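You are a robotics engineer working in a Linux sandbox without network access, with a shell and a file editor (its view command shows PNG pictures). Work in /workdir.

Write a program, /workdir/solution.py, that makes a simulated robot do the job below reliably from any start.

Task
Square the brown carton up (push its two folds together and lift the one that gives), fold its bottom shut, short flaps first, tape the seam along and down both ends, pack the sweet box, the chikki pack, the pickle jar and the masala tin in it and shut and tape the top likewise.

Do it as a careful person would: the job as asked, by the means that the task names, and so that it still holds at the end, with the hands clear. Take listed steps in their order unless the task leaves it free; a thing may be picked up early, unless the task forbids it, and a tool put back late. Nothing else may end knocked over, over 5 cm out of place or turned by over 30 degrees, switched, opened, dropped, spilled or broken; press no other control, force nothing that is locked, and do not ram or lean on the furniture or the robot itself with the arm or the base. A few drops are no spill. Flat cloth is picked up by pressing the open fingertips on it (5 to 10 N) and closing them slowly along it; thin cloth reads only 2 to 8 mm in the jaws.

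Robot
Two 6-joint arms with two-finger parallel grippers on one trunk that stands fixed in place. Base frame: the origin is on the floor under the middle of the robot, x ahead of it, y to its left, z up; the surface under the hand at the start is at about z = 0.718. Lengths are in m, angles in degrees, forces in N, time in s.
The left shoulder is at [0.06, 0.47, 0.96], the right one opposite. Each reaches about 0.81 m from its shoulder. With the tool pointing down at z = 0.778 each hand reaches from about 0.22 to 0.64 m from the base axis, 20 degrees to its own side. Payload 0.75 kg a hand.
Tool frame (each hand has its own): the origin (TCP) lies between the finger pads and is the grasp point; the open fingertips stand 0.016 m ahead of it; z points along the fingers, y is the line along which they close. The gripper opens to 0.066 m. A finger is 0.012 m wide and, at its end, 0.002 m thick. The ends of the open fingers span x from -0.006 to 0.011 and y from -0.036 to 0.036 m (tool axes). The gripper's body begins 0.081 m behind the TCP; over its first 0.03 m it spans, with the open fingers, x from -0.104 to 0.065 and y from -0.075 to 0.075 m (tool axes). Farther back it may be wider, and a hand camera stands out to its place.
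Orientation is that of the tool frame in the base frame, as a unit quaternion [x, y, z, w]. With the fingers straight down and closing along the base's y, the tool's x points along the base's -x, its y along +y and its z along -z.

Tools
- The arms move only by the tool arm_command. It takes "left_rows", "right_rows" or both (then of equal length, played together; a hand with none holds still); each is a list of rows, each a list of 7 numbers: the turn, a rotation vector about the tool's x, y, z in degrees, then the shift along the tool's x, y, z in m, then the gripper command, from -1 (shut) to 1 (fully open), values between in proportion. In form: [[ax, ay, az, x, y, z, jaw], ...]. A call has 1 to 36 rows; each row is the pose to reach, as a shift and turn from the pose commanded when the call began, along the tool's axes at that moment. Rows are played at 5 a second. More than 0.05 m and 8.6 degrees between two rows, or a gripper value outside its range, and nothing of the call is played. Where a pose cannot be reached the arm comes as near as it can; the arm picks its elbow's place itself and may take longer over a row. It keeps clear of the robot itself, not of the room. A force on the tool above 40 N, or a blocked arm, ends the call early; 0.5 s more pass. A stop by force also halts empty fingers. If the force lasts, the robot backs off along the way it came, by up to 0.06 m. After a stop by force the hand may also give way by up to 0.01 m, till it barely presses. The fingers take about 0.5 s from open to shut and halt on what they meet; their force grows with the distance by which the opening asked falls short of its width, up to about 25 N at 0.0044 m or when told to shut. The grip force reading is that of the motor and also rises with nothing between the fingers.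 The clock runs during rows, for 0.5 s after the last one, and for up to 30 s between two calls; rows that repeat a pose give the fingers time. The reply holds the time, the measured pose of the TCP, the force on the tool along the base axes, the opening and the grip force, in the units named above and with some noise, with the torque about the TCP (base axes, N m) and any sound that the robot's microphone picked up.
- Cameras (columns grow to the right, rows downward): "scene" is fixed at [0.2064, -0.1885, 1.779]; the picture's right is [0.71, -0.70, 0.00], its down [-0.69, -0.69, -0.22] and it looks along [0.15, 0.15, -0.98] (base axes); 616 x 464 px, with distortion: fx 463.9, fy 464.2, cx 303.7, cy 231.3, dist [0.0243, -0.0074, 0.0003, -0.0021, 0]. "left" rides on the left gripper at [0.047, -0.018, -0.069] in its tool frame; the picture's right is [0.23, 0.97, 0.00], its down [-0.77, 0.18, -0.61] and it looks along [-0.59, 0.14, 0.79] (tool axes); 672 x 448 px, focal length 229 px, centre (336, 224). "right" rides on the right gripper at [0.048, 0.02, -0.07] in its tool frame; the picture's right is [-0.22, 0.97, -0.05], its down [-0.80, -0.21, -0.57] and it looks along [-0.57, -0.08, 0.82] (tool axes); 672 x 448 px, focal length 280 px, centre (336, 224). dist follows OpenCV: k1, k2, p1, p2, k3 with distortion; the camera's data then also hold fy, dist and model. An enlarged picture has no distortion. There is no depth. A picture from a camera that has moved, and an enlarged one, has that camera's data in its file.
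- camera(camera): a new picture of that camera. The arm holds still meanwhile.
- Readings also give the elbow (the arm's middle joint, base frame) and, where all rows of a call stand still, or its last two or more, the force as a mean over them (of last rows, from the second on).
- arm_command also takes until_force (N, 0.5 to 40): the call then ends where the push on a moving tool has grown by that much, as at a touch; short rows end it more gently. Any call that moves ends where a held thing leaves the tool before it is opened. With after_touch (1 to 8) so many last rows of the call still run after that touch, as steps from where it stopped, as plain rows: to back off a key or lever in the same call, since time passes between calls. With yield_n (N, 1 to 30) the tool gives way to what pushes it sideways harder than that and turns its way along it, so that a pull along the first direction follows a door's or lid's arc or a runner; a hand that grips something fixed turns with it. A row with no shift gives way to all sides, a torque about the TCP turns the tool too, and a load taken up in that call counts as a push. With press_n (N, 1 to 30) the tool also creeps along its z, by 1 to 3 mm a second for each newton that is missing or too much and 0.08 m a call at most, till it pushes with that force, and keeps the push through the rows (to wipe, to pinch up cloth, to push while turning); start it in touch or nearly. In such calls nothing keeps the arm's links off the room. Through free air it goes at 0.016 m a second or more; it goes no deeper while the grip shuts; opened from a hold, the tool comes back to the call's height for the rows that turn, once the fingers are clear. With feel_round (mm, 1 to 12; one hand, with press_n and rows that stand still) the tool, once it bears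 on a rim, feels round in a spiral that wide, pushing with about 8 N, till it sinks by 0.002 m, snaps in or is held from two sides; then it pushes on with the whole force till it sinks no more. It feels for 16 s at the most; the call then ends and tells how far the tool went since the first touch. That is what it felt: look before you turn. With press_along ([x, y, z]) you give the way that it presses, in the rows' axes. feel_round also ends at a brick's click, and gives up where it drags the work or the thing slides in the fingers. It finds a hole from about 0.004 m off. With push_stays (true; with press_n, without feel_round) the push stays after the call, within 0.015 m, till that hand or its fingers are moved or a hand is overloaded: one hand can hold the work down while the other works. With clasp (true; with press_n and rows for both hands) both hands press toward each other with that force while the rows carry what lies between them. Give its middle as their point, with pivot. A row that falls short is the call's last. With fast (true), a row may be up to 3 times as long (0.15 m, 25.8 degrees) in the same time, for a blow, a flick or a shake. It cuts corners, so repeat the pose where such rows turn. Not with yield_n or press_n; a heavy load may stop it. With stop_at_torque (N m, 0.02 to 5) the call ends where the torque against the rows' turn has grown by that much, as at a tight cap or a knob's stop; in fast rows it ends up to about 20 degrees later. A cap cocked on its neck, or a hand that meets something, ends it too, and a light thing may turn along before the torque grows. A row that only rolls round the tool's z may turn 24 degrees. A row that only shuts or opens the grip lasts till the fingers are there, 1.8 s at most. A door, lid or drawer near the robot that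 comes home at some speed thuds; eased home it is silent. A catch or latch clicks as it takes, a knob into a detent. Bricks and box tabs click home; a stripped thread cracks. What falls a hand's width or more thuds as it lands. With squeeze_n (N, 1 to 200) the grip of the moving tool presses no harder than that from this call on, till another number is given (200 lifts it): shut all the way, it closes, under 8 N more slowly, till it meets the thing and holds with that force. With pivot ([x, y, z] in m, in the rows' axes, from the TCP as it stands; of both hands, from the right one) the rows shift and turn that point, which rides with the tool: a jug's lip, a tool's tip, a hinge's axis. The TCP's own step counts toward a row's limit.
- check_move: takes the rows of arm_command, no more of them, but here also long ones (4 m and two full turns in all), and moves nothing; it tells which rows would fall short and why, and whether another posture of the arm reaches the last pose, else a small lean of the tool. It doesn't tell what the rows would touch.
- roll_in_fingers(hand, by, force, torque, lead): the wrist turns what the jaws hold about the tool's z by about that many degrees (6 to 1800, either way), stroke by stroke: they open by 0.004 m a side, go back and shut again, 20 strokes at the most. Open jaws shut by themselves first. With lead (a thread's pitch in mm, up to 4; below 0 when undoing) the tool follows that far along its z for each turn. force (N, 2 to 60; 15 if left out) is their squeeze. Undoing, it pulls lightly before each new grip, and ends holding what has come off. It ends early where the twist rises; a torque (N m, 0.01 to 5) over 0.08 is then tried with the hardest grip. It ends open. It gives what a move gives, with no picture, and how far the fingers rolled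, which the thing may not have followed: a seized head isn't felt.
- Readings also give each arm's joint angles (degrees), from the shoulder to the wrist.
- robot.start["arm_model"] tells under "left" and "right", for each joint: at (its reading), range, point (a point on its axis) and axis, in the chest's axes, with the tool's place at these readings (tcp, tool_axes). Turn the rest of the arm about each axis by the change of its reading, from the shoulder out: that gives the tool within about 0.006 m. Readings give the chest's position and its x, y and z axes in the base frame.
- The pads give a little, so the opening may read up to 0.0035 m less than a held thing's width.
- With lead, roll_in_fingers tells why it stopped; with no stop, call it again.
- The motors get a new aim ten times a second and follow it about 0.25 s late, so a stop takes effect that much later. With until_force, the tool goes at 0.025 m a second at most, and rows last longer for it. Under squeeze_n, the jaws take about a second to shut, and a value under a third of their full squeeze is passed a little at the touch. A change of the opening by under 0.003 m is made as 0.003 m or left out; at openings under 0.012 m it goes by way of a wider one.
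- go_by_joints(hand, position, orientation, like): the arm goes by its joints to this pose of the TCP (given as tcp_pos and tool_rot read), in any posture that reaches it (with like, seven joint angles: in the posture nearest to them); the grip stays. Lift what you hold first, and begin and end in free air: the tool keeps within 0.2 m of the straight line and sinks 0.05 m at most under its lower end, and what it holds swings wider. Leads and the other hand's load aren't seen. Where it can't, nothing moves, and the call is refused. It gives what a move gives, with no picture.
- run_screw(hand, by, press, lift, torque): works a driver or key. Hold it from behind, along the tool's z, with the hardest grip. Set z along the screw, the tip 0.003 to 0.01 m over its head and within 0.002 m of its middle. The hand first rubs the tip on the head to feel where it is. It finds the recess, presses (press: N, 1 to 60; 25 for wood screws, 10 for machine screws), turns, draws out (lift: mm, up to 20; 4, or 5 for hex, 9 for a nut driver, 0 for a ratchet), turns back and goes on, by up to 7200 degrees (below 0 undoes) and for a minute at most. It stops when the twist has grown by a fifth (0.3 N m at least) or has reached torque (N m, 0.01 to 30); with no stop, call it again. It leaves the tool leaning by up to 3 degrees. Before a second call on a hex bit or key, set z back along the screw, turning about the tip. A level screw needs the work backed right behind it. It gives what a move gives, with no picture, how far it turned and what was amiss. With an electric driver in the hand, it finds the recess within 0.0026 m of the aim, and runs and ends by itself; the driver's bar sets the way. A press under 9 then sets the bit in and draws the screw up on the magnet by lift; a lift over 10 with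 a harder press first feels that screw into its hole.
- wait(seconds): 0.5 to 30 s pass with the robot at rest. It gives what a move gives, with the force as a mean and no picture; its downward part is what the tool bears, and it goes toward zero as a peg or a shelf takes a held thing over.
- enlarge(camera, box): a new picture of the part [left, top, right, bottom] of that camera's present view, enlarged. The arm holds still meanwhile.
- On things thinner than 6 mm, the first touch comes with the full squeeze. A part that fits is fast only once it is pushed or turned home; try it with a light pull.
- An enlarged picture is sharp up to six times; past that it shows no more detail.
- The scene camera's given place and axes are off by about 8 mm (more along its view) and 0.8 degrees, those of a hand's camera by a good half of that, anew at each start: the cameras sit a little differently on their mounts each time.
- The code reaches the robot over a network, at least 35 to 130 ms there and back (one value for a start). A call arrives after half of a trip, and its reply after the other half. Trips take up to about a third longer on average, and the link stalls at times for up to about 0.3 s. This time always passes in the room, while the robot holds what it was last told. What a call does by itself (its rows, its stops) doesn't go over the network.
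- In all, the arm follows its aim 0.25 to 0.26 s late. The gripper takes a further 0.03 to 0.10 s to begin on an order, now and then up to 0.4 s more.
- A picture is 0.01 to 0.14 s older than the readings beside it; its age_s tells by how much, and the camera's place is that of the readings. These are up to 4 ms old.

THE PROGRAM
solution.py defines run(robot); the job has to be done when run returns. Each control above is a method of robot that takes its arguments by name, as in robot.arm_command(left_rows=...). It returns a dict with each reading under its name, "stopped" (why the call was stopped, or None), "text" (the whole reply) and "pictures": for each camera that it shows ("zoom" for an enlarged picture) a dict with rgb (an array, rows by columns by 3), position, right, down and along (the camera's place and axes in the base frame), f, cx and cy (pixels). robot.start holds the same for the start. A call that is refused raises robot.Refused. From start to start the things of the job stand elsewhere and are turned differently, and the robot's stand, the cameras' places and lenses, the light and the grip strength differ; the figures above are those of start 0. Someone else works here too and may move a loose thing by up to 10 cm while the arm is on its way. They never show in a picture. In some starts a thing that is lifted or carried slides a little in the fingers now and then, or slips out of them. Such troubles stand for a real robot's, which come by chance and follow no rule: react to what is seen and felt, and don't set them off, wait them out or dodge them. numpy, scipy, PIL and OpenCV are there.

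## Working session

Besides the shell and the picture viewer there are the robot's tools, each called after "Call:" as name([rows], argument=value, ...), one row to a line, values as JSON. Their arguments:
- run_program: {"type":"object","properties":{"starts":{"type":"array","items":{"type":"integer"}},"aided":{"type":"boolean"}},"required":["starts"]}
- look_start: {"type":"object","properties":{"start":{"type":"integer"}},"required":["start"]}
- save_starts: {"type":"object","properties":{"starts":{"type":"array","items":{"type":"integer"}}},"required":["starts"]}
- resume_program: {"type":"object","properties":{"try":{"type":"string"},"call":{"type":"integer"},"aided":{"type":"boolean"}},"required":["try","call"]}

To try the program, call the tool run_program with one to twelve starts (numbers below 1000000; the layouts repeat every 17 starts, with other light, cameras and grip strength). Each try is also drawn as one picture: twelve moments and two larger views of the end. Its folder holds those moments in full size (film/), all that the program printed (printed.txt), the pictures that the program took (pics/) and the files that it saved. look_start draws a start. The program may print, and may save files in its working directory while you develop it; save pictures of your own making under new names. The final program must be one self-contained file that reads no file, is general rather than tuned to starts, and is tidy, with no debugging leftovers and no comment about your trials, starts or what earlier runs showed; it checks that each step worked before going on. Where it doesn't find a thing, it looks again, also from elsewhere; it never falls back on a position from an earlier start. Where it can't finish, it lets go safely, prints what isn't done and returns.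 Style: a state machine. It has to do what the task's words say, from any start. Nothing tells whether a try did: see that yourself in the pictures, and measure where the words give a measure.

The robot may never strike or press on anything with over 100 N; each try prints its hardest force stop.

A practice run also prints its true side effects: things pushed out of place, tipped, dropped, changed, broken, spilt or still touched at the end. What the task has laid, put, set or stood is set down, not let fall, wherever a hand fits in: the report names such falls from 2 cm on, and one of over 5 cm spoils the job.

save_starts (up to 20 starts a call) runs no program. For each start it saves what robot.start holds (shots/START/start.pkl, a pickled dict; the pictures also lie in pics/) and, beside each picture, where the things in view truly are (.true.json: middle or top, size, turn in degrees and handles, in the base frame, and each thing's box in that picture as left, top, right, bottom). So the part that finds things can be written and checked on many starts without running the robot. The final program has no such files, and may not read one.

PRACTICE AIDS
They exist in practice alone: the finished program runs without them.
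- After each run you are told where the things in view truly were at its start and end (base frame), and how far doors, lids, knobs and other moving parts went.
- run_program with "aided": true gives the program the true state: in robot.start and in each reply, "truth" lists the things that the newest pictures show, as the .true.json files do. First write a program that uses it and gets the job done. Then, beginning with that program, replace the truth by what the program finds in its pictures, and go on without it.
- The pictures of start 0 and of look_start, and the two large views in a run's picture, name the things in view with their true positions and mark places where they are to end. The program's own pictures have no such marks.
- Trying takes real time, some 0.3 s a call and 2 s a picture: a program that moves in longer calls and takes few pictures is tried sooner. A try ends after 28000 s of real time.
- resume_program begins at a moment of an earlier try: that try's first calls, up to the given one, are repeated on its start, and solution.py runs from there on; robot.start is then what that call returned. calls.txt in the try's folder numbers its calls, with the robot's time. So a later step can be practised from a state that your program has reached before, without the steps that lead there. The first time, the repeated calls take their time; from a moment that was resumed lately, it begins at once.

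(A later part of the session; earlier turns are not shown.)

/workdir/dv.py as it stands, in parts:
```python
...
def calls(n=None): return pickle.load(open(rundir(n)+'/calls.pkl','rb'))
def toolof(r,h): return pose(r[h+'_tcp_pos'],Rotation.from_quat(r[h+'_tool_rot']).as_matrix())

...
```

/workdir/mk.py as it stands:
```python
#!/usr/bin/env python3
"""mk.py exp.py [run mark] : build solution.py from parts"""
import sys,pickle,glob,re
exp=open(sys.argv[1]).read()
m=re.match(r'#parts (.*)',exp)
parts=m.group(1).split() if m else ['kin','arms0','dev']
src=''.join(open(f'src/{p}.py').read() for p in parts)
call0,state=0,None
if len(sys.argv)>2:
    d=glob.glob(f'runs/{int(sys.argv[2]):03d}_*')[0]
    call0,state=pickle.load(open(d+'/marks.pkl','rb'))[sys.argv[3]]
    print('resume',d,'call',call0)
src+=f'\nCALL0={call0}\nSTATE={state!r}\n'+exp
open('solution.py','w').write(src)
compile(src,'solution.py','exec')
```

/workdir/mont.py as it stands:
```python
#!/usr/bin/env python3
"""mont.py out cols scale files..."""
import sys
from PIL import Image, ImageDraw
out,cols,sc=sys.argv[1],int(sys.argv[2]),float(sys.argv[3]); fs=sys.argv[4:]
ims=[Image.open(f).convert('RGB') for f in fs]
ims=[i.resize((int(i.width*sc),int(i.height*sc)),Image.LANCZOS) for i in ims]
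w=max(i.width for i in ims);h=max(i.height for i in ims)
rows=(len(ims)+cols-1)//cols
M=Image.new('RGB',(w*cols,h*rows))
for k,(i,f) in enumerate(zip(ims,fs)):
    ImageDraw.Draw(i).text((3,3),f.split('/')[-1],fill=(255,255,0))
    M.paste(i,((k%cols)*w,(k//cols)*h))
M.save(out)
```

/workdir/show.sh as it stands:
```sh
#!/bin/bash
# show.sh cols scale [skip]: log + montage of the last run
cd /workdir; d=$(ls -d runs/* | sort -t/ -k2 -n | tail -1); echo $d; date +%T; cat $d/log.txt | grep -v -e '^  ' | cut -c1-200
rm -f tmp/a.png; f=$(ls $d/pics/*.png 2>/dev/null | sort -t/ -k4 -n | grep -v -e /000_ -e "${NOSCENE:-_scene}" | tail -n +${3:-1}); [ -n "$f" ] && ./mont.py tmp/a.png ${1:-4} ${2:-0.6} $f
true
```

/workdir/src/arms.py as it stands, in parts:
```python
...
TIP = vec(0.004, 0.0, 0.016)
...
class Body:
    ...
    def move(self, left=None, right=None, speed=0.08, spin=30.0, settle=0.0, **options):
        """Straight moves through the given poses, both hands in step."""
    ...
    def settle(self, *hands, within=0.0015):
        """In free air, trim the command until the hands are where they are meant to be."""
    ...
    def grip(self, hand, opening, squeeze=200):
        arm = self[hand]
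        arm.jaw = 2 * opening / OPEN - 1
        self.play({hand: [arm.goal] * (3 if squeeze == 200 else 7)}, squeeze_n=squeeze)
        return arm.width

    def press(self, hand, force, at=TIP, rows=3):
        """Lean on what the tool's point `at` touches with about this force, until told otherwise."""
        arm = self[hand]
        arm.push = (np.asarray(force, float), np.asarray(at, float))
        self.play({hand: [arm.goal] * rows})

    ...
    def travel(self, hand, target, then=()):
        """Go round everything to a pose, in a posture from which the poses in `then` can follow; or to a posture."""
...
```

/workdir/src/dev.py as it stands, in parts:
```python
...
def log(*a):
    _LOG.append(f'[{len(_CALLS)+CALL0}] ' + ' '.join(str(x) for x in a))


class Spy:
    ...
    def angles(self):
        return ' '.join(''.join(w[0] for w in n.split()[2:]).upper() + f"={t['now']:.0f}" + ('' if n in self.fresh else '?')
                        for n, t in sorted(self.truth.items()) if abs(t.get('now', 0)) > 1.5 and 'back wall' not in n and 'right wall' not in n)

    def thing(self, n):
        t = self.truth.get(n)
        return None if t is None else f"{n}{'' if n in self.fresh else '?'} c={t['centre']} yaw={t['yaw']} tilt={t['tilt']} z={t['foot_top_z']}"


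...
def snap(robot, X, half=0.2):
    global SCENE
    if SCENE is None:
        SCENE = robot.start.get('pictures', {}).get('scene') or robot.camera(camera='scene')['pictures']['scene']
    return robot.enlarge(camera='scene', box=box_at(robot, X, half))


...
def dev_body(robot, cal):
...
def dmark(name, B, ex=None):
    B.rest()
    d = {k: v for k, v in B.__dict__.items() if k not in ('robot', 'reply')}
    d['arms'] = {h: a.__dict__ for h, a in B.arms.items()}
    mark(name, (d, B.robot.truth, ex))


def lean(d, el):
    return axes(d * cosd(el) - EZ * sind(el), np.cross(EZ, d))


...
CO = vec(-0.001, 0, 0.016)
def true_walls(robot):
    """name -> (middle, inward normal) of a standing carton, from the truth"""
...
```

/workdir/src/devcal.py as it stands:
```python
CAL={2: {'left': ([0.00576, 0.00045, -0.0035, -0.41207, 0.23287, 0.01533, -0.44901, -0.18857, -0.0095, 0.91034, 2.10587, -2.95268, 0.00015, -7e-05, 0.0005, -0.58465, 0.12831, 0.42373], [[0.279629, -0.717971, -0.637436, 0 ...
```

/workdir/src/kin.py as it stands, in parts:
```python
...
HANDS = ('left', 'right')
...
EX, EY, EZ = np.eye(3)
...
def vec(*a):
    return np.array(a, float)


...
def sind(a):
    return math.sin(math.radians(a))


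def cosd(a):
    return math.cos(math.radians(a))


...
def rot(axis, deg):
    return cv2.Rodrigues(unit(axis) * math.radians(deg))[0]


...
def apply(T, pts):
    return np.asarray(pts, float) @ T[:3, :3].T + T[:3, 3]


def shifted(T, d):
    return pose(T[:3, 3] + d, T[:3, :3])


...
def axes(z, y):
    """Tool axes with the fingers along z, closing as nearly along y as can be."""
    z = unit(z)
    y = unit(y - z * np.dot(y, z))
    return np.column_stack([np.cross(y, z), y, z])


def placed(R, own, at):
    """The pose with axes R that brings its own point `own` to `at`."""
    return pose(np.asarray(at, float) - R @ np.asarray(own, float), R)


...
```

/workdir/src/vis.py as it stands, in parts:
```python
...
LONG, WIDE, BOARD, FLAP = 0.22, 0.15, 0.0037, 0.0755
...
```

```bash
cd /workdir && cat > exp/e18.py <<'EOF'
#parts kin vis arms dev devcal
def main(robot):
    cal=CAL[2]; B,ex=dev_body(robot,cal)
    for h in HANDS:
        if not hasattr(B[h],'push'): B[h].push=(np.zeros(3),TIP)
    def c(): return np.array(robot.truth['brown carton']['centre'])
    zt=B.table; p=vec(0.438,-0.082,zt+0.012)
    first=True
    for name,R,own,w in (('vert',lean(EY,90),TIP,0.05),('el45',lean(EY,45),vec(0.0093,0,0.016),0.05),('el20',lean(EY,38),vec(0.0093,0,0.016),0.05),
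                       ('upper',lean(-EY,125),CO,0.05),('outer',axes(EY*0.64-EZ*0.77,-EY),TIP,0.0)):
        T=placed(R,own,p)
        B.grip('right',w); B.travel('right',shifted(T,EZ*0.04),[T,shifted(T,EY*0.03)]); B.settle('right'); B.move(right=T,speed=0.04)
        for f in (2,6):
            B.press('right',-EZ*f,own)
            for d in (0.03,0):
                c0,t0=c(),apply(B['right'].tool,own); B.move(right=shifted(T,EY*d),speed=0.02)
                log(name,f,((c()-c0)*1000).round(),((apply(B['right'].tool,own)-t0)*1000).round(),B['right'].force)
        B['right'].push=(0*EZ,TIP); B.move(right=shifted(T,EZ*0.05))
EOF
./mk.py exp/e18.py 9 flat; python3 dry.py
```

```text
resume runs/009_start2 call 39
  tight right slack 7 elbow 94 platform 0.133 after [39] outer 6 [0. 0. 0.] [  0. -30.   0.]
dry ok
```

Call:
resume_program(try="009_start2", call=39, aided=true)

```text
start 2: the program ran to its end; ended at 167 s after 51 calls; force stops 0; side effects: none; picture: runs/030_start2/film.png
truly, at the start (base frame, m): brown carton middle [0.467, -0.07, 0.713], turned -84.0 degrees; sweet box middle [0.398, 0.142, 0.728], turned 170.0 degrees; brown carton inside top [0.418, -0.075, 0.79], turned -84.0 degrees; chikki pack middle [0.403, 0.253, 0.725], turned 167.0 degrees; pickle jar middle [0.271, 0.347, 0.74], turned 69.0 degrees; masala tin middle [0.287, 0.13, 0.734], turned -77.0 degrees; brown carton front bottom flap middle [0.374, -0.079, 0.713], turned to 0.0 degrees (shut 90.0, open 0.0); brown carton left bottom flap middle [0.374, -0.044, 0.719], turned to 0.0 degrees (shut 90.0, open 0.0); brown carton back bottom flap middle [0.388, -0.229, 0.722], turned to 0.0 degrees (shut 90.0, open 0.0); brown carton left wall middle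 [0.464, -0.035, 0.719], turned to 2.0 degrees (shut 90.0, open 0.0); brown carton back wall middle [0.482, -0.22, 0.722], turned to 178.0 degrees (shut 90.0, open 0.0); brown carton left top flap middle [0.553, -0.027, 0.719], turned to 0.0 degrees (shut 90.0, open 0.0); brown carton front top flap middle [0.561, -0.061, 0.713], turned to 0.0 degrees (shut 90.0, open 0.0); brown carton back top flap middle [0.575, -0.21, 0.722], turned to 0.0 degrees (shut 90.0, open 0.0); red tape gun middle [0.501, -0.437, 0.74], turned 9.0 degrees
truly, at the end (base frame, m): brown carton middle [0.429, 0.019, 0.713], turned -86.0 degrees; sweet box middle [0.442, 0.485, 0.728], turned 90.0 degrees; brown carton inside top [0.38, 0.015, 0.79], turned -86.0 degrees; chikki pack middle [0.55, 0.484, 0.725], turned 90.0 degrees; pickle jar middle [0.271, 0.347, 0.74], turned 69.0 degrees; masala tin middle [0.317, 0.482, 0.734], turned -47.0 degrees; brown carton back wall middle [0.44, -0.13, 0.722], turned to 178.0 degrees (shut 90.0, open 0.0); brown carton back bottom flap middle [0.347, -0.137, 0.722], turned to 0.0 degrees (shut 90.0, open 0.0); brown carton back top flap middle [0.534, -0.123, 0.722], turned to 0.0 degrees (shut 90.0, open 0.0); brown carton left wall middle [0.427, 0.054, 0.719], turned to 2.0 degrees (shut 90.0, open 0.0); brown carton front bottom flap middle [0.336, 0.012, 0.713], turned to 0.0 degrees (shut 90.0, open 0.0); brown carton front top flap middle [0.523, 0.026, 0.713], turned to 0.0 degrees (shut 90.0, open 0.0); brown carton left bottom flap middle [0.337, 0.048, 0.719], turned to 0.0 degrees (shut 90.0, open 0.0); brown carton left top flap middle [0.516, 0.061, 0.719], turned to 0.0 degrees (shut 90.0, open 0.0); red tape gun middle [0.501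, -0.437, 0.74], turned 9.0 degrees; leaflet middle [0.827, -0.089, 0.844], turned -88.0 degrees
truly, parts that move: brown carton front bottom flap turns from 90 (shut) to 0 (open) degrees: 0 at the start, 0 to 0 on the way, 0 at the end; brown carton left bottom flap turns from 90 (shut) to 0 (open) degrees: 0 at the start, 0 to 0 on the way, 0 at the end; brown carton back bottom flap turns from 90 (shut) to 0 (open) degrees: 0 at the start, 0 to 0 on the way, 0 at the end; brown carton left wall turns from 90 (shut) to 0 (open) degrees: 2 at the start, 2 to 2 on the way, 2 at the end; brown carton back wall turns from 90 (shut) to 0 (open) degrees: 178 at the start, 178 to 178 on the way, 178 at the end; brown carton left top flap turns from 90 (shut) to 0 (open) degrees: 0 at the start, 0 to 0 on the way, 0 at the end; brown carton front top flap turns from 90 (shut) to 0 (open) degrees: 0 at the start, 0 to 0 on the way, 0 at the end; brown carton back top flap turns from 90 (shut) to 0 (open) degrees: 0 at the start, 0 to 0 on the way, 0 at the end
```

```bash
cd /workdir && ./show.sh 4 0.6
```

```text
runs/030_start2
10:24:23
[45] vert 2 [ 3. 23.  0.] [ 2. 24.  0.] [-14.1 -18.6  10. ]
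[46] vert 2 [ -2. -15.   0.] [ -3. -23.  -0.] [14.  16.5 -2.9]
[48] vert 6 [ 6. 21.  0.] [ 6. 20. -0.] [-13.8 -19.4  19.9]
[49] vert 6 [ -8. -17.   0.] [ -8. -18.   0.] [13.8 17.7  2.5]
[55] el45 2 [ 3. 24.  0.] [ 3. 24. -0.] [-10.  -10.7  12. ]
[56] el45 2 [ -5. -18.   0.] [ -4. -23.   0.] [ 9.7  9.6 -6.4]
[58] el45 6 [ 8. 22.  0.] [ 7. 22. -0.] [ -9.1 -14.2  22.8]
[59] el45 6 [ -9. -20.   0.] [ -8. -20.   0.] [10.4 10.9  0. ]
[65] el20 2 [0. 0. 0.] [-0. 31.  0.] [-8.  -6.9 11.5]
[66] el20 2 [0. 0. 0.] [ -0. -29.  -0.] [10.1  6.4 -4.1]
[68] el20 6 [0. 0. 0.] [ 1. 30. -0.] [-8.6 -6.9 19.5]
[69] el20 6 [0. 0. 0.] [  0. -30.  -0.] [9.8 7.1 2.5]
[75] upper 2 [ 8. 22.  0.] [ 3. 24.  0.] [ -9.7 -10.9  10.9]
[76] upper 2 [-16. -20.   0.] [ -4. -24.   0.] [10.4  9.4 -5.9]
[78] upper 6 [12. 22.  0.] [ 8. 23. -0.] [-10.1 -14.8  21.6]
[79] upper 6 [-13. -19.   0.] [ -8. -21.   0.] [11.6 11.7  0.3]
[85] outer 2 [16. 28.  0.] [ 3. 26.  0.] [ -8.9 -10.7  11.8]
[86] outer 2 [ -7. -21.   0.] [ -5. -24.   0.] [ 9.6  9.  -6.9]
[88] outer 6 [14. 23.  0.] [ 8. 23. -0.] [ -9.6 -14.   22.1]
[89] outer 6 [-12. -20.   0.] [ -8. -20.  -0.] [ 9.1 11.4  0.6]
```

```bash
cd /workdir
cat > exp/e19.py <<'EOF'
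#parts kin vis arms dev devcal
def main(robot):
    cal=CAL[2]; B,ex=dev_body(robot,cal)
    def st(t): log(t,robot.angles(),robot.thing('brown carton')[12:-16])
    c,W=true_walls(robot)
    x=rot(EZ,-88)@EX
    def P(s,a,r=0.05,el=48,skew=0):
        n=rot(EZ,skew)@x*s
        h=c-x*s*0.112+EZ*0.0518
        return placed(lean(n,el),TIP+EX*0.005*np.clip((a-el)/10,-1,1),h+r*(n*sind(a)+EZ*cosd(a))+(-n*cosd(a)+EZ*sind(a))*0.002)
    steps=[(0,.055,48,-8),(8,.055,48,-8),(16,.055,48,-7),(25,.055,48,-5),(35,.053,48,-3),(47,.05,48,0),(60,.047,48,0),(75,.043,50,0),(90,.04,52,0),(60,.04,52,0),(30,.045,52,0),(90,.04,52,0),(110,.04,55,0),(130,.04,57,0),(145,.04,60,0),(90,.04,52,0),(45,.045,52,0)]
    for h,s in (('left',1),('right',-1)):
        B.grip(h,0.05); B.travel(h,P(s,-20,skew=-8),[P(s,*a) for a in steps]); B.settle(h)
    for a in steps:
        B.move(left=P(1,*a),right=P(-1,*a),speed=0.03); st(a[0])
        if a[0]==145: snap(robot,c)
    B.move(left=shifted(P(1,0,el=40),EZ*0.05),right=shifted(P(-1,0,el=40),EZ*0.05),opening=0)
    robot.camera(camera='right'); robot.camera(camera='left'); snap(robot,apply(B['right'].tool,(0,0,-0.05)),0.1)
    dmark('short',B,c)
EOF
./mk.py exp/e19.py 25 stood; python3 dry.py
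```

```text
resume runs/025_start2 call 96
dry ok
```

Call:
resume_program(try="025_start2", call=96, aided=true)

```text
start 2: the program ran to its end; ended at 227 s after 33 calls; force stops 0; side effects: none; picture: runs/031_start2/film.png
truly, at the start (base frame, m): brown carton middle [0.467, -0.07, 0.713], turned -84.0 degrees; sweet box middle [0.398, 0.142, 0.728], turned 170.0 degrees; brown carton inside top [0.418, -0.075, 0.79], turned -84.0 degrees; chikki pack middle [0.403, 0.253, 0.725], turned 167.0 degrees; pickle jar middle [0.271, 0.347, 0.74], turned 69.0 degrees; masala tin middle [0.287, 0.13, 0.734], turned -77.0 degrees; brown carton front bottom flap middle [0.374, -0.079, 0.713], turned to 0.0 degrees (shut 90.0, open 0.0); brown carton left bottom flap middle [0.374, -0.044, 0.719], turned to 0.0 degrees (shut 90.0, open 0.0); brown carton back bottom flap middle [0.388, -0.229, 0.722], turned to 0.0 degrees (shut 90.0, open 0.0); brown carton left wall middle [0.464, -0.035, 0.719], turned to 2.0 degrees (shut 90.0, open 0.0); brown carton back wall middle [0.482, -0.22, 0.722], turned to 178.0 degrees (shut 90.0, open 0.0); brown carton left top flap middle [0.553, -0.027, 0.719], turned to 0.0 degrees (shut 90.0, open 0.0); brown carton front top flap middle [0.561, -0.061, 0.713], turned to 0.0 degrees (shut 90.0, open 0.0); brown carton back top flap middle [0.575, -0.21, 0.722], turned to 0.0 degrees (shut 90.0, open 0.0); red tape gun middle [0.501, -0.437, 0.74], turned 9.0 degrees
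truly, at the end (base frame, m): brown carton middle [0.391, -0.11, 0.843], turned -1.0 degrees; sweet box middle [0.442, 0.485, 0.728], turned 90.0 degrees; brown carton inside top [0.393, -0.033, 0.892], turned -1.0 degrees; chikki pack middle [0.55, 0.484, 0.725], turned 90.0 degrees; pickle jar middle [0.271, 0.347, 0.74], turned 69.0 degrees; brown carton front bottom flap middle [0.391, -0.111, 0.937], turned to -1.2 degrees (shut 90.0, open 0.0); brown carton back bottom flap middle [0.469, 0.023, 0.937], turned to -1.2 degrees (shut 90.0, open 0.0); brown carton left bottom flap middle [0.32, -0.041, 0.933], turned to 1.4 degrees (shut 90.0, open 0.0); brown carton back wall middle [0.469, 0.022, 0.843], turned to 120.2 degrees (shut 90.0, open 0.0); brown carton right bottom flap middle [0.541, -0.047, 0.933], turned to 1.4 degrees (shut 90.0, open 0.0); brown carton left wall middle [0.319, -0.041, 0.843], turned to 59.8 degrees (shut 90.0, open 0.0); brown carton right wall middle [0.542, -0.047, 0.843], turned to 59.8 degrees (shut 90.0, open 0.0); brown carton front top flap middle [0.391, -0.111, 0.749], turned to -1.2 degrees (shut 90.0, open 0.0); brown carton back top flap middle [0.469, 0.022, 0.749], turned to 0.3 degrees (shut 90.0, open 0.0); brown carton left top flap middle [0.319, -0.041, 0.753], turned to 0.0 degrees (shut 90.0, open 0.0); brown carton right top flap middle [0.542, -0.047, 0.753], turned to -0.0 degrees (shut 90.0, open 0.0)
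truly, parts that move: brown carton front bottom flap turns from 90 (shut) to 0 (open) degrees: 0 at the start, -1.8 to 0.2 on the way, -1.2 at the end; brown carton left bottom flap turns from 90 (shut) to 0 (open) degrees: 0 at the start, 0 to 4.9 on the way, 1.4 at the end; brown carton back bottom flap turns from 90 (shut) to 0 (open) degrees: 0 at the start, -1.6 to 0 on the way, -1.2 at the end; brown carton left wall turns from 90 (shut) to 0 (open) degrees: 2 at the start, 2 to 81.5 on the way, 59.8 at the end; brown carton back wall turns from 90 (shut) to 0 (open) degrees: 178 at the start, 98.5 to 178 on the way, 120.2 at the end; brown carton left top flap turns from 90 (shut) to 0 (open) degrees: 0 at the start, 0 to 0 on the way, 0 at the end; brown carton front top flap turns from 90 (shut) to 0 (open) degrees: 0 at the start, -2.2 to 0.2 on the way, -1.2 at the end; brown carton back top flap turns from 90 (shut) to 0 (open) degrees: 0 at the start, -0.2 to 0.7 on the way, 0.3 at the end
```

```bash
cd /workdir && ./show.sh 2 0.8
```

```text
runs/031_start2
10:25:36
[106] 0 LW=82  c=[0.313, -0.032, 0.843] yaw=-88.0 tilt=90 
[107] 8 LBF=5 LW=78 RBF=4  c=[0.319, -0.034, 0.843] yaw=-84.0 tilt=90 
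[108] 16 LBF=5 LW=65 RBF=4  c=[0.315, -0.035, 0.843] yaw=-70.0 tilt=90 
[109] 25 LBF=2 LW=57 RBF=3  c=[0.321, -0.044, 0.843] yaw=-55.0 tilt=90 
[110] 35 LBF=2 LW=51 RBF=3  c=[0.338, -0.048, 0.843] yaw=-46.0 tilt=90 
[111] 47 LBF=4 LW=44 RBF=4  c=[0.341, -0.047, 0.843] yaw=-42.0 tilt=90 
[112] 60 FBF=-2 LBF=4 LW=39 RBF=4  c=[0.33, -0.052, 0.843] yaw=-33.0 tilt=90 
[113] 75 FBF=-2 LBF=2 LW=38 RBF=3  c=[0.326, -0.057, 0.843] yaw=-28.0 tilt=90 
[114] 90 LBF=2 LW=38 RBF=2  c=[0.324, -0.06, 0.843] yaw=-26.0 tilt=90 
[115] 60 LW=47  c=[0.319, -0.074, 0.852] yaw=-24.0 tilt=91
[116] 30 LW=61  c=[0.324, -0.082, 0.843] yaw=-29.0 tilt=90 
[117] 90 BBF=-2 FBF=-2 LBF=2 LW=42 RBF=2  c=[0.322, -0.07, 0.843] yaw=-21.0 tilt=90 
[118] 110 LBF=2 LW=41 RBF=2  c=[0.321, -0.07, 0.843] yaw=-21.0 tilt=90 
[119] 130 FTF=-2 LBF=2 LW=41 RBF=2  c=[0.322, -0.069, 0.843] yaw=-21.0 tilt=90 
[120] 145 FTF=-2 LW=41  c=[0.322, -0.069, 0.843] yaw=-21.0 tilt=90 
[123] 90 LW=54  c=[0.379, -0.102, 0.843] yaw=-1.0 tilt=90 
[124] 45 LW=60  c=[0.391, -0.11, 0.843] yaw=-1.0 tilt=90 
[129] MARK short
```

View /workdir/tmp/a.png

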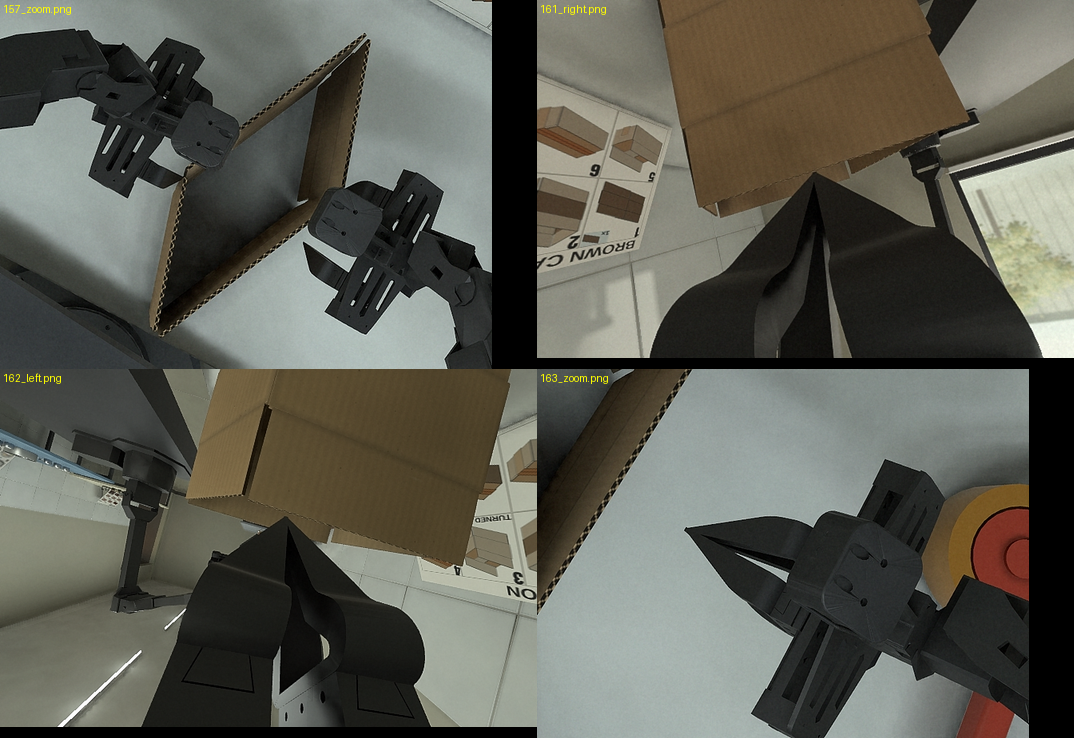

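```bash
cd /workdir && cat > exp/e18.py <<'EOF'
#parts kin vis arms dev devcal
def main(robot):
    cal=CAL[2]; B,ex=dev_body(robot,cal)
    for h in HANDS:
        if not hasattr(B[h],'push'): B[h].push=(np.zeros(3),TIP)
    def c(): return np.array([*robot.truth['brown carton back bottom flap']['centre'][:2]])
    zt=B.table
    for name,R,own,w,x in (('flap vert',lean(EY,90),TIP,0.02,0.345),('flap 50',lean(EY,50),vec(0.0093,0,0.016),0.02,0.345),('wall upper',lean(-EY,130),CO,0.05,0.438)):
        T=placed(R,own,vec(x,-0.082,zt+0.012))
        B.grip('right',w); B.travel('right',shifted(T,EZ*0.04),[T,shifted(T,EY*0.03)]); B.settle('right'); B.move(right=T,speed=0.04)
        for f in (0.5,1,2,6):
            B.press('right',-EZ*f,own)
            for d in (0.03,0):
                c0,t0=c(),apply(B['right'].tool,own); B.move(right=shifted(T,EY*d),speed=0.02)
                log(name,f,((c()-c0)*1000).round(),((apply(B['right'].tool,own)-t0)*1000).round(),B['right'].force, round(t0[2]-zt,4), robot.angles())
        B['right'].push=(0*EZ,TIP); B.move(right=shifted(T,EZ*0.05))
EOF
./mk.py exp/e18.py 9 flat; python3 dry.py
```

```text
resume runs/009_start2 call 39
dry ok
```

Call:
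resume_program(try="009_start2", call=39, aided=true)

```text
start 2: the program ran to its end; ended at 165 s after 49 calls; force stops 0; side effects: none; picture: runs/032_start2/film.png
truly, at the start (base frame, m): brown carton middle [0.467, -0.07, 0.713], turned -84.0 degrees; sweet box middle [0.398, 0.142, 0.728], turned 170.0 degrees; brown carton inside top [0.418, -0.075, 0.79], turned -84.0 degrees; chikki pack middle [0.403, 0.253, 0.725], turned 167.0 degrees; pickle jar middle [0.271, 0.347, 0.74], turned 69.0 degrees; masala tin middle [0.287, 0.13, 0.734], turned -77.0 degrees; brown carton front bottom flap middle [0.374, -0.079, 0.713], turned to 0.0 degrees (shut 90.0, open 0.0); brown carton left bottom flap middle [0.374, -0.044, 0.719], turned to 0.0 degrees (shut 90.0, open 0.0); brown carton back bottom flap middle [0.388, -0.229, 0.722], turned to 0.0 degrees (shut 90.0, open 0.0); brown carton left wall middle [0.464, -0.035, 0.719], turned to 2.0 degrees (shut 90.0, open 0.0); brown carton back wall middle [0.482, -0.22, 0.722], turned to 178.0 degrees (shut 90.0, open 0.0); brown carton left top flap middle [0.553, -0.027, 0.719], turned to 0.0 degrees (shut 90.0, open 0.0); brown carton front top flap middle [0.561, -0.061, 0.713], turned to 0.0 degrees (shut 90.0, open 0.0); brown carton back top flap middle [0.575, -0.21, 0.722], turned to 0.0 degrees (shut 90.0, open 0.0); red tape gun middle [0.501, -0.437, 0.74], turned 9.0 degrees
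truly, at the end (base frame, m): sweet box middle [0.442, 0.485, 0.728], turned 90.0 degrees; brown carton inside top [0.357, 0.105, 0.79], turned -72.0 degrees; chikki pack middle [0.55, 0.484, 0.725], turned 90.0 degrees; pickle jar middle [0.271, 0.347, 0.74], turned 69.0 degrees; masala tin middle [0.317, 0.482, 0.734], turned -47.0 degrees; brown carton back wall middle [0.45, -0.023, 0.722], turned to 178.0 degrees (shut 90.0, open 0.0); brown carton back bottom flap middle [0.36, -0.051, 0.722], turned to 0.4 degrees (shut 90.0, open 0.0); brown carton back top flap middle [0.539, 0.005, 0.722], turned to 0.0 degrees (shut 90.0, open 0.0); brown carton front bottom flap middle [0.315, 0.092, 0.713], turned to 0.0 degrees (shut 90.0, open 0.0); brown carton front top flap middle [0.494, 0.148, 0.713], turned to 0.0 degrees (shut 90.0, open 0.0); brown carton left wall middle [0.394, 0.153, 0.719], turned to 2.0 degrees (shut 90.0, open 0.0); brown carton left bottom flap middle [0.308, 0.126, 0.719], turned to 0.0 degrees (shut 90.0, open 0.0); brown carton left top flap middle [0.48, 0.18, 0.719], turned to 0.0 degrees (shut 90.0, open 0.0); red tape gun middle [0.501, -0.437, 0.74], turned 9.0 degrees; leaflet middle [0.827, -0.089, 0.844], turned -88.0 degrees
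truly, parts that move: brown carton front bottom flap turns from 90 (shut) to 0 (open) degrees: 0 at the start, 0 to 0 on the way, 0 at the end; brown carton left bottom flap turns from 90 (shut) to 0 (open) degrees: 0 at the start, 0 to 0 on the way, 0 at the end; brown carton back bottom flap turns from 90 (shut) to 0 (open) degrees: 0 at the start, 0 to 0.5 on the way, 0.4 at the end; brown carton left wall turns from 90 (shut) to 0 (open) degrees: 2 at the start, 2 to 2 on the way, 2 at the end; brown carton back wall turns from 90 (shut) to 0 (open) degrees: 178 at the start, 178 to 178 on the way, 178 at the end; brown carton left top flap turns from 90 (shut) to 0 (open) degrees: 0 at the start, 0 to 0 on the way, 0 at the end; brown carton front top flap turns from 90 (shut) to 0 (open) degrees: 0 at the start, 0 to 0 on the way, 0 at the end; brown carton back top flap turns from 90 (shut) to 0 (open) degrees: 0 at the start, 0 to 0 on the way, 0 at the end
```

```bash
cd /workdir && ./show.sh 4 0.6
```

```text
runs/032_start2
10:27:30
[44] flap vert 0.5 [-6. 27.] [ 1. 29.  0.] [ -8.5 -15.5   6.1] 0.0124 LW=2
[45] flap vert 0.5 [ 2. -8.] [ -1. -27.  -0.] [ 9.  13.7 -6. ] 0.0125 LW=2
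[47] flap vert 1 [-2. 26.] [ 2. 27.  1.] [ -8.7 -15.7   7.4] 0.0122 LW=2
[48] flap vert 1 [ 2. -9.] [ -2. -26.  -0.] [ 9.1 15.2 -5.1] 0.0127 LW=2
[50] flap vert 2 [ 0. 26.] [ 1. 25. -0.] [ -8.4 -16.4   9.4] 0.0124 LW=2
[51] flap vert 2 [  5. -24.] [ -2. -24.   0.] [ 9.1 14.7 -4.9] 0.0123 LW=2
[53] flap vert 6 [ 4. 21.] [ 5. 22. -0.] [ -8.1 -16.9  19.1] 0.0125 LW=2
[54] flap vert 6 [ -4. -20.] [ -6. -20.  -0.] [ 8.4 15.2  1.1] 0.0123 LW=2
[60] flap 50 0.5 [-5. 29.] [ 0. 29.  0.] [-6.9 -9.4  9. ] 0.0131 LW=2
[61] flap 50 0.5 [  5. -17.] [ -1. -28.  -0.] [ 7.6  8.4 -7.9] 0.0135 LW=2
[63] flap 50 1 [-1. 25.] [ 2. 27.  0.] [ -6.7 -10.   11. ] 0.0134 LW=2
[64] flap 50 1 [  6. -24.] [ -3. -27.  -0.] [ 7.2  7.5 -7.5] 0.0135 LW=2
[66] flap 50 2 [ 3. 28.] [ 3. 29.  0.] [ -7.7 -12.3  14.2] 0.0132 LW=2
[67] flap 50 2 [  3. -20.] [ -3. -27.  -0.] [ 7.8  8.5 -6.5] 0.0134 LW=2
[69] flap 50 6 [ 6. 25.] [ 6. 26. -0.] [ -8.5 -15.8  22.2] 0.0128 LW=2
[70] flap 50 6 [ -5. -22.] [ -7. -25.   0.] [ 7.1 10.6 -0.6] 0.0127 LW=2
[77] wall upper 0.5 [-1. 15.] [-0. 31.  0.] [-9.5 -9.3  8.9] 0.0123 LW=2
[78] wall upper 0.5 [ 0. -7.] [ -1. -28.   0.] [10.6  8.7 -9. ] 0.0123 LW=2
[80] wall upper 1 [ 0. 20.] [ 2. 28.  0.] [-9.4 -9.   8.2] 0.0114 LW=2
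[81] wall upper 1 [ 0. -6.] [ -2. -28.  -1.] [10.9  8.  -9.1] 0.0116 LW=2
[83] wall upper 2 [ 3. 25.] [ 3. 27.  0.] [ -8.6 -10.7  10.4] 0.0107 LW=2
[84] wall upper 2 [-2. -6.] [ -3. -26.  -1.] [11.1  8.1 -7.8] 0.0109 LW=2
[86] wall upper 6 [ 6. 23.] [ 7. 23. -0.] [ -8.3 -14.3  19.7] 0.01 LW=2
[87] wall upper 6 [ -6. -10.] [ -6. -22.  -0.] [10.8 10.1 -1.1] 0.0099 LW=2
```

```bash
cd /workdir && sed -i 's/steps=\[(0,.055,48,-8),(8,.055,48,-8),(16,.055,48,-7),(25,.055,48,-5),(35,.053,48,-3),(47,.05,48,0),/steps=[(0,.055,12,-8),(8,.055,12,-8),(16,.055,16,-7),(25,.055,22,-5),(35,.053,30,-3),(47,.05,38,0),/; s/P(s,-20,skew=-8)/P(s,-20,el=15,skew=-8)/; s/^    robot.camera(camera=.right.); robot.camera.*$//' exp/e19.py; ./mk.py exp/e19.py 25 stood; python3 dry.py
```

```text
resume runs/025_start2 call 96
dry ok
```

Call:
resume_program(try="025_start2", call=96, aided=true)

```text
start 2: the program ran to its end; ended at 226 s after 27 calls; force stops 0; side effects: carton back bottom is still touched; carton left bottom is still touched; picture: runs/033_start2/film.png
truly, at the start (base frame, m): brown carton middle [0.467, -0.07, 0.713], turned -84.0 degrees; sweet box middle [0.398, 0.142, 0.728], turned 170.0 degrees; brown carton inside top [0.418, -0.075, 0.79], turned -84.0 degrees; chikki pack middle [0.403, 0.253, 0.725], turned 167.0 degrees; pickle jar middle [0.271, 0.347, 0.74], turned 69.0 degrees; masala tin middle [0.287, 0.13, 0.734], turned -77.0 degrees; brown carton front bottom flap middle [0.374, -0.079, 0.713], turned to 0.0 degrees (shut 90.0, open 0.0); brown carton left bottom flap middle [0.374, -0.044, 0.719], turned to 0.0 degrees (shut 90.0, open 0.0); brown carton back bottom flap middle [0.388, -0.229, 0.722], turned to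 0.0 degrees (shut 90.0, open 0.0); brown carton left wall middle [0.464, -0.035, 0.719], turned to 2.0 degrees (shut 90.0, open 0.0); brown carton back wall middle [0.482, -0.22, 0.722], turned to 178.0 degrees (shut 90.0, open 0.0); brown carton left top flap middle [0.553, -0.027, 0.719], turned to 0.0 degrees (shut 90.0, open 0.0); brown carton front top flap middle [0.561, -0.061, 0.713], turned to 0.0 degrees (shut 90.0, open 0.0); brown carton back top flap middle [0.575, -0.21, 0.722], turned to 0.0 degrees (shut 90.0, open 0.0); red tape gun middle [0.501, -0.437, 0.74], turned 9.0 degrees
truly, at the end (base frame, m): brown carton middle [0.249, 0.018, 0.87], turned -88.0 degrees; sweet box middle [0.442, 0.485, 0.728], turned 90.0 degrees; brown carton inside top [0.321, 0.02, 0.927], turned -88.0 degrees; chikki pack middle [0.55, 0.484, 0.725], turned 90.0 degrees; pickle jar middle [0.271, 0.347, 0.74], turned 69.0 degrees; brown carton left bottom flap middle [0.309, 0.105, 0.967], turned to 2.1 degrees (shut 90.0, open 0.0); brown carton right bottom flap middle [0.318, -0.116, 0.966], turned to 1.4 degrees (shut 90.0, open 0.0); brown carton back bottom flap middle [0.389, -0.028, 0.978], turned to -4.4 degrees (shut 90.0, open 0.0); brown carton left wall middle [0.319, 0.107, 0.877], turned to 70.2 degrees (shut 90.0, open 0.0); brown carton right wall middle [0.326, -0.117, 0.877], turned to 70.2 degrees (shut 90.0, open 0.0); brown carton back wall middle [0.395, -0.027, 0.884], turned to 109.8 degrees (shut 90.0, open 0.0); brown carton front bottom flap middle [0.239, 0.017, 0.964], turned to -1.2 degrees (shut 90.0, open 0.0); brown carton left top flap middle [0.327, 0.107, 0.788], turned to -0.0 degrees (shut 90.0, open 0.0); brown carton right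 top flap middle [0.335, -0.117, 0.787], turned to -1.3 degrees (shut 90.0, open 0.0); brown carton back top flap middle [0.404, -0.027, 0.791], turned to 0.9 degrees (shut 90.0, open 0.0); brown carton front top flap middle [0.259, 0.018, 0.777], turned to 0.7 degrees (shut 90.0, open 0.0)
truly, parts that move: brown carton front bottom flap turns from 90 (shut) to 0 (open) degrees: 0 at the start, -6.3 to 0.2 on the way, -1.2 at the end; brown carton left bottom flap turns from 90 (shut) to 0 (open) degrees: 0 at the start, 0 to 12.8 on the way, 2.1 at the end; brown carton back bottom flap turns from 90 (shut) to 0 (open) degrees: 0 at the start, -4.8 to 0 on the way, -4.4 at the end; brown carton left wall turns from 90 (shut) to 0 (open) degrees: 2 at the start, 2 to 82 on the way, 70.2 at the end; brown carton back wall turns from 90 (shut) to 0 (open) degrees: 178 at the start, 98 to 178 on the way, 109.8 at the end; brown carton left top flap turns from 90 (shut) to 0 (open) degrees: 0 at the start, 0 to 0 on the way, -0 at the end; brown carton front top flap turns from 90 (shut) to 0 (open) degrees: 0 at the start, -3.1 to 1.5 on the way, 0.7 at the end; brown carton back top flap turns from 90 (shut) to 0 (open) degrees: 0 at the start, 0 to 1 on the way, 0.9 at the end
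```

```bash
cd /workdir && ./show.sh 2 0.8
```

```text
runs/033_start2
10:28:56
[103] 0 LW=82  c=[0.313, -0.032, 0.843] yaw=-88.0 tilt=90 
[104] 8 LBF=6 LW=82 RBF=6  c=[0.315, -0.031, 0.843] yaw=-88.0 tilt=90 
[105] 16 LBF=13 LW=82 RBF=12  c=[0.318, -0.033, 0.843] yaw=-87.0 tilt=89 
[106] 25 BBF=-2 LBF=6 LW=57 RBF=6  c=[0.314, -0.038, 0.843] yaw=-60.0 tilt=90 
[107] 35 LBF=2 LW=52  c=[0.341, -0.053, 0.843] yaw=-44.0 tilt=90 
[108] 47 FBF=-2 LBF=5 LW=45 RBF=4  c=[0.341, -0.049, 0.843] yaw=-42.0 tilt=90 
[109] 60 BBF=-4 FBF=-3 FTF=-2 LBF=5 LW=39 RBF=7  c=[0.341, -0.046, 0.843] yaw=-40.0 tilt=90 
[110] 75 BBF=-4 FBF=-4 FTF=-3 LBF=5 LW=36 RBF=7  c=[0.34, -0.043, 0.843] yaw=-39.0 tilt=90 
[111] 90 BBF=-5 FBF=-4 FTF=-3 LBF=3 LW=36 RBF=8  c=[0.34, -0.042, 0.843] yaw=-38.0 tilt=90 
[112] 60 BBF=-4 FBF=-6 LW=42 RBF=7  c=[0.335, -0.051, 0.843] yaw=-38.0 tilt=90 
[113] 30 FBF=-5 LW=55 RBF=6  c=[0.337, -0.067, 0.853] yaw=-44.0 tilt=95 
[114] 90 BBF=-3 FBF=-5 FTF=-3 LW=36 RBF=6  c=[0.336, -0.045, 0.843] yaw=-36.0 tilt=90 
[115] 110 FTF=-2 LW=36 RBF=2  c=[0.334, -0.045, 0.843] yaw=-35.0 tilt=90 
[116] 130 FTF=-2 LW=36 RBF=2  c=[0.334, -0.044, 0.843] yaw=-35.0 tilt=90 
[117] 145 FTF=-2 LW=40  c=[0.334, -0.044, 0.843] yaw=-36.0 tilt=90 
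[120] 90 LW=41  c=[0.317, -0.066, 0.843] yaw=-23.0 tilt=8
[121] 45 LW=53  c=[0.319, -0.073, 0.866] yaw=-27.0 tilt=89 
[123] MARK short
```

```bash
cd /workdir
cat > exp/e19.py <<'EOF'
#parts kin vis arms dev devcal
def main(robot):
    cal=CAL[2]; B,ex=dev_body(robot,cal)
    def st(t): log(t,robot.angles(),robot.thing('brown carton')[12:-16])
    c,W=true_walls(robot)
    x=rot(EZ,-88)@EX
    def P(s,a,r,el,back=0,up=0):
        n=x*s
        h=c-x*s*0.112+EZ*0.0518
        return placed(lean(n,el),vec(0.0093,0,0.016)+back*vec(0.217,0,-0.976),h+r*(n*sind(a)+EZ*cosd(a))+(-n*cosd(a)+EZ*sind(a))*0.002+up*(EZ*0.5-n))
    steps=[(0,FLAP,-17,.028),(10,FLAP,-17,.024),(20,FLAP,-10,.021),(30,FLAP,0,.018),(45,FLAP,15,.015),(60,FLAP,30,.012),(70,.065,40),(90,.045,50),(60,.045,50),(30,.045,50),(90,.04,52),(110,.04,55),(130,.04,57),(145,.04,60),(90,.04,52),(45,.045,52)]
    for h,s in (('left',1),('right',-1)):
        B.grip(h,0.066); B.travel(h,P(s,*steps[0],0.04),[P(s,*a) for a in steps]); B.settle(h)
    for a in steps:
        B.move(left=P(1,*a),right=P(-1,*a),speed=0.03,spin=20); st(a[0])
        if a[0] in(20,145): snap(robot,c)
    B.move(left=P(1,0,0.1,40),right=P(-1,0,0.1,40))
    dmark('short',B,c)
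EOF
./mk.py exp/e19.py 25 stood; python3 dry.py
```

```text
resume runs/025_start2 call 96
dry ok
```

Call:
resume_program(try="025_start2", call=96, aided=true)

```text
start 2: the program ran to its end; ended at 220 s after 19 calls; force stops 1, the hardest at 41 N; side effects: carton left bottom is still touched; carton right bottom is still touched; picture: runs/034_start2/film.png
truly, at the start (base frame, m): brown carton middle [0.467, -0.07, 0.713], turned -84.0 degrees; sweet box middle [0.398, 0.142, 0.728], turned 170.0 degrees; brown carton inside top [0.418, -0.075, 0.79], turned -84.0 degrees; chikki pack middle [0.403, 0.253, 0.725], turned 167.0 degrees; pickle jar middle [0.271, 0.347, 0.74], turned 69.0 degrees; masala tin middle [0.287, 0.13, 0.734], turned -77.0 degrees; brown carton front bottom flap middle [0.374, -0.079, 0.713], turned to 0.0 degrees (shut 90.0, open 0.0); brown carton left bottom flap middle [0.374, -0.044, 0.719], turned to 0.0 degrees (shut 90.0, open 0.0); brown carton back bottom flap middle [0.388, -0.229, 0.722], turned to 0.0 degrees (shut 90.0, open 0.0); brown carton left wall middle [0.464, -0.035, 0.719], turned to 2.0 degrees (shut 90.0, open 0.0); brown carton back wall middle [0.482, -0.22, 0.722], turned to 178.0 degrees (shut 90.0, open 0.0); brown carton left top flap middle [0.553, -0.027, 0.719], turned to 0.0 degrees (shut 90.0, open 0.0); brown carton front top flap middle [0.561, -0.061, 0.713], turned to 0.0 degrees (shut 90.0, open 0.0); brown carton back top flap middle [0.575, -0.21, 0.722], turned to 0.0 degrees (shut 90.0, open 0.0); red tape gun middle [0.501, -0.437, 0.74], turned 9.0 degrees
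truly, at the end (base frame, m): brown carton middle [0.307, -0.044, 0.843], turned -89.0 degrees; sweet box middle [0.442, 0.485, 0.728], turned 90.0 degrees; brown carton inside top [0.383, -0.043, 0.892], turned -89.0 degrees; chikki pack middle [0.55, 0.484, 0.725], turned 90.0 degrees; pickle jar middle [0.271, 0.347, 0.74], turned 69.0 degrees; masala tin middle [0.317, 0.482, 0.734], turned -47.0 degrees; brown carton left bottom flap middle [0.382, 0.062, 0.932], turned to 7.3 degrees (shut 90.0, open 0.0); brown carton right bottom flap middle [0.385, -0.129, 0.92], turned to 47.7 degrees (shut 90.0, open 0.0); brown carton back bottom flap middle [0.461, -0.046, 0.937], turned to -1.4 degrees (shut 90.0, open 0.0); brown carton front bottom flap middle [0.306, -0.044, 0.936], turned to 0.0 degrees (shut 90.0, open 0.0); brown carton left wall middle [0.382, 0.067, 0.843], turned to 88.2 degrees (shut 90.0, open 0.0); brown carton right wall middle [0.385, -0.157, 0.843], turned to 88.2 degrees (shut 90.0, open 0.0); brown carton back wall middle [0.46, -0.046, 0.843], turned to 91.8 degrees (shut 90.0, open 0.0); brown carton left top flap middle [0.382, 0.067, 0.753], turned to 0.0 degrees (shut 90.0, open 0.0); brown carton right top flap middle [0.385, -0.157, 0.753], turned to -0.0 degrees (shut 90.0, open 0.0); brown carton back top flap middle [0.461, -0.046, 0.749], turned to -1.4 degrees (shut 90.0, open 0.0)
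truly, parts that move: brown carton front bottom flap turns from 90 (shut) to 0 (open) degrees: 0 at the start, 0 to 0.2 on the way, 0 at the end; brown carton left bottom flap turns from 90 (shut) to 0 (open) degrees: 0 at the start, -0.8 to 40 on the way, 7.3 at the end; brown carton back bottom flap turns from 90 (shut) to 0 (open) degrees: 0 at the start, -1.4 to 0 on the way, -1.4 at the end; brown carton left wall turns from 90 (shut) to 0 (open) degrees: 2 at the start, 2 to 88.2 on the way, 88.2 at the end; brown carton back wall turns from 90 (shut) to 0 (open) degrees: 178 at the start, 91.8 to 178 on the way, 91.8 at the end; brown carton left top flap turns from 90 (shut) to 0 (open) degrees: 0 at the start, 0 to 0 on the way, 0 at the end; brown carton front top flap turns from 90 (shut) to 0 (open) degrees: 0 at the start, 0 to 0 on the way, 0 at the end; brown carton back top flap turns from 90 (shut) to 0 (open) degrees: 0 at the start, -4.8 to 1 on the way, -1.4 at the end
 row 3 (left hand): the force on the tool passed its limit at 41 N (the readings are from after the stop); the commanded pose is now the measured one
```

```bash
cd /workdir && ./show.sh 2 0.8
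```

```text
runs/034_start2
10:30:39
[101] 0 LW=82 RBF=4  c=[0.313, -0.032, 0.843] yaw=-88.0 tilt=90 
[102] 10 LBF=7 LW=82 RBF=9  c=[0.313, -0.032, 0.843] yaw=-88.0 tilt=90 
[103] 20 LBF=11 LW=85 RBF=15  c=[0.313, -0.038, 0.843] yaw=-88.0 tilt=90 
[106] 30 LBF=18 LW=86 RBF=22  c=[0.313, -0.039, 0.843] yaw=-89.0 tilt=90 
[107] 45 LBF=29 LW=86 RBF=34  c=[0.313, -0.039, 0.843] yaw=-89.0 tilt=90 
[108] 60 LBF=40 LW=86 RBF=45  c=[0.312, -0.039, 0.843] yaw=-89.0 tilt=90 
[109] 70 LBF=32 LW=86 RBF=40  c=[0.31, -0.039, 0.843] yaw=-89.0 tilt=90 
[110] 90 BTF=-5 LBF=32 LW=86 RBF=44  c=[0.305, -0.039, 0.842] yaw=-89.0 tilt=90 
[111] 60 LBF=17 LW=86 RBF=26  c=[0.31, -0.039, 0.843] yaw=-89.0 tilt=90 
[112] 30 LW=86 RBF=8  c=[0.311, -0.039, 0.843] yaw=-89.0 tilt=90 
[113] 90 BTF=-2 LBF=2 LW=88 RBF=39  c=[0.309, -0.043, 0.843] yaw=-89.0 tilt=90 
[114] 110 BTF=-4 LBF=6 LW=88 RBF=46  c=[0.307, -0.044, 0.842] yaw=-89.0 tilt=90 
[115] TEXT stops so far: 1, the hardest at 41 N
[115] TEXT stopped in row 3 (left hand): the force on the tool passed its limit at 41 N (the readings are from after the stop); the commanded pose is now the measured one
[115] Traceback (most recent call last):
<run_path>.Trouble: a move was stopped: stopped in row 3 (left hand): the force on the tool passed its limit at 41 N (the readings are from after the stop); the commanded pose is now the measured one
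```

```bash
cd /workdir && cat > tmp/t.py <<'EOF'
import sys; sys.path.insert(0,'/workdir')
from dv import *
C=calls(34)
for i,(nm,kw,r) in enumerate(C):
    if nm=='arm_command' and i>3: print(i,[(apply(toolof(r,h),(0.0093,0,0.016))-(0.389,-0.04,0.895)).round(3) for h in HANDS],r['left_wrist_force'],r['right_wrist_force'])
EOF
python3 tmp/t.py; ./mont.py tmp/a.png 2 0.9 runs/034*/pics/*zoom.png $(ls runs/034*/film/* | tail -1)
```

```text
4 [array([-0.013,  0.084,  0.08 ]), array([ 0.015, -0.097,  0.095])] [-9.7, 7.7, 5.4] [-9.3, -5.1, 6.6]
5 [array([-0.013,  0.075,  0.079]), array([ 0.016, -0.089,  0.094])] [-8.8, 9.1, 6.1] [-7.9, -6.8, 8.6]
6 [array([-0.011,  0.065,  0.075]), array([ 0.016, -0.077,  0.09 ])] [-2.6, 4.7, -4.8] [-2.6, -4.4, -3.9]
9 [array([-0.01 ,  0.056,  0.068]), array([ 0.016, -0.067,  0.083])] [-3.4, 5.0, -3.8] [0.2, -5.5, -2.5]
10 [array([-0.008,  0.043,  0.056]), array([ 0.014, -0.05 ,  0.07 ])] [-1.3, 3.1, -2.8] [0.9, -2.5, -0.7]
11 [array([-0.006,  0.033,  0.043]), array([ 0.01 , -0.039,  0.054])] [-10.5, 8.0, 6.2] [2.7, -0.9, -0.4]
12 [array([-0.006,  0.042,  0.047]), array([ 0.007, -0.045,  0.055])] [-1.9, -1.9, 4.6] [1.2, 6.3, 8.1]
13 [array([-0.01 ,  0.044,  0.046]), array([ 0.002, -0.044,  0.046])] [-3.6, -5.3, 22.6] [-10.1, 10.5, 21.6]
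14 [array([-0.005,  0.061,  0.054]), array([ 0.004, -0.062,  0.061])] [2.3, -8.5, 7.5] [-0.6, 7.7, 12.7]
15 [array([-0.003,  0.085,  0.057]), array([ 0.004, -0.085,  0.067])] [10.3, -11.4, 6.5] [6.6, 10.6, 11.5]
16 [array([-0.002,  0.059,  0.043]), array([ 0.004, -0.053,  0.05 ])] [-8.7, 9.2, 24.2] [-7.1, 9.3, 28.2]
17 [array([-0.004,  0.054,  0.041]), array([ 0.001, -0.046,  0.043])] [-13.2, 10.3, 28.4] [-9.8, 12.9, 27.3]
18 [array([-0.005,  0.052,  0.042]), array([ 0.   , -0.043,  0.041])] [-0.7, -0.3, -0.3] [2.3, 2.2, 2.4]
```

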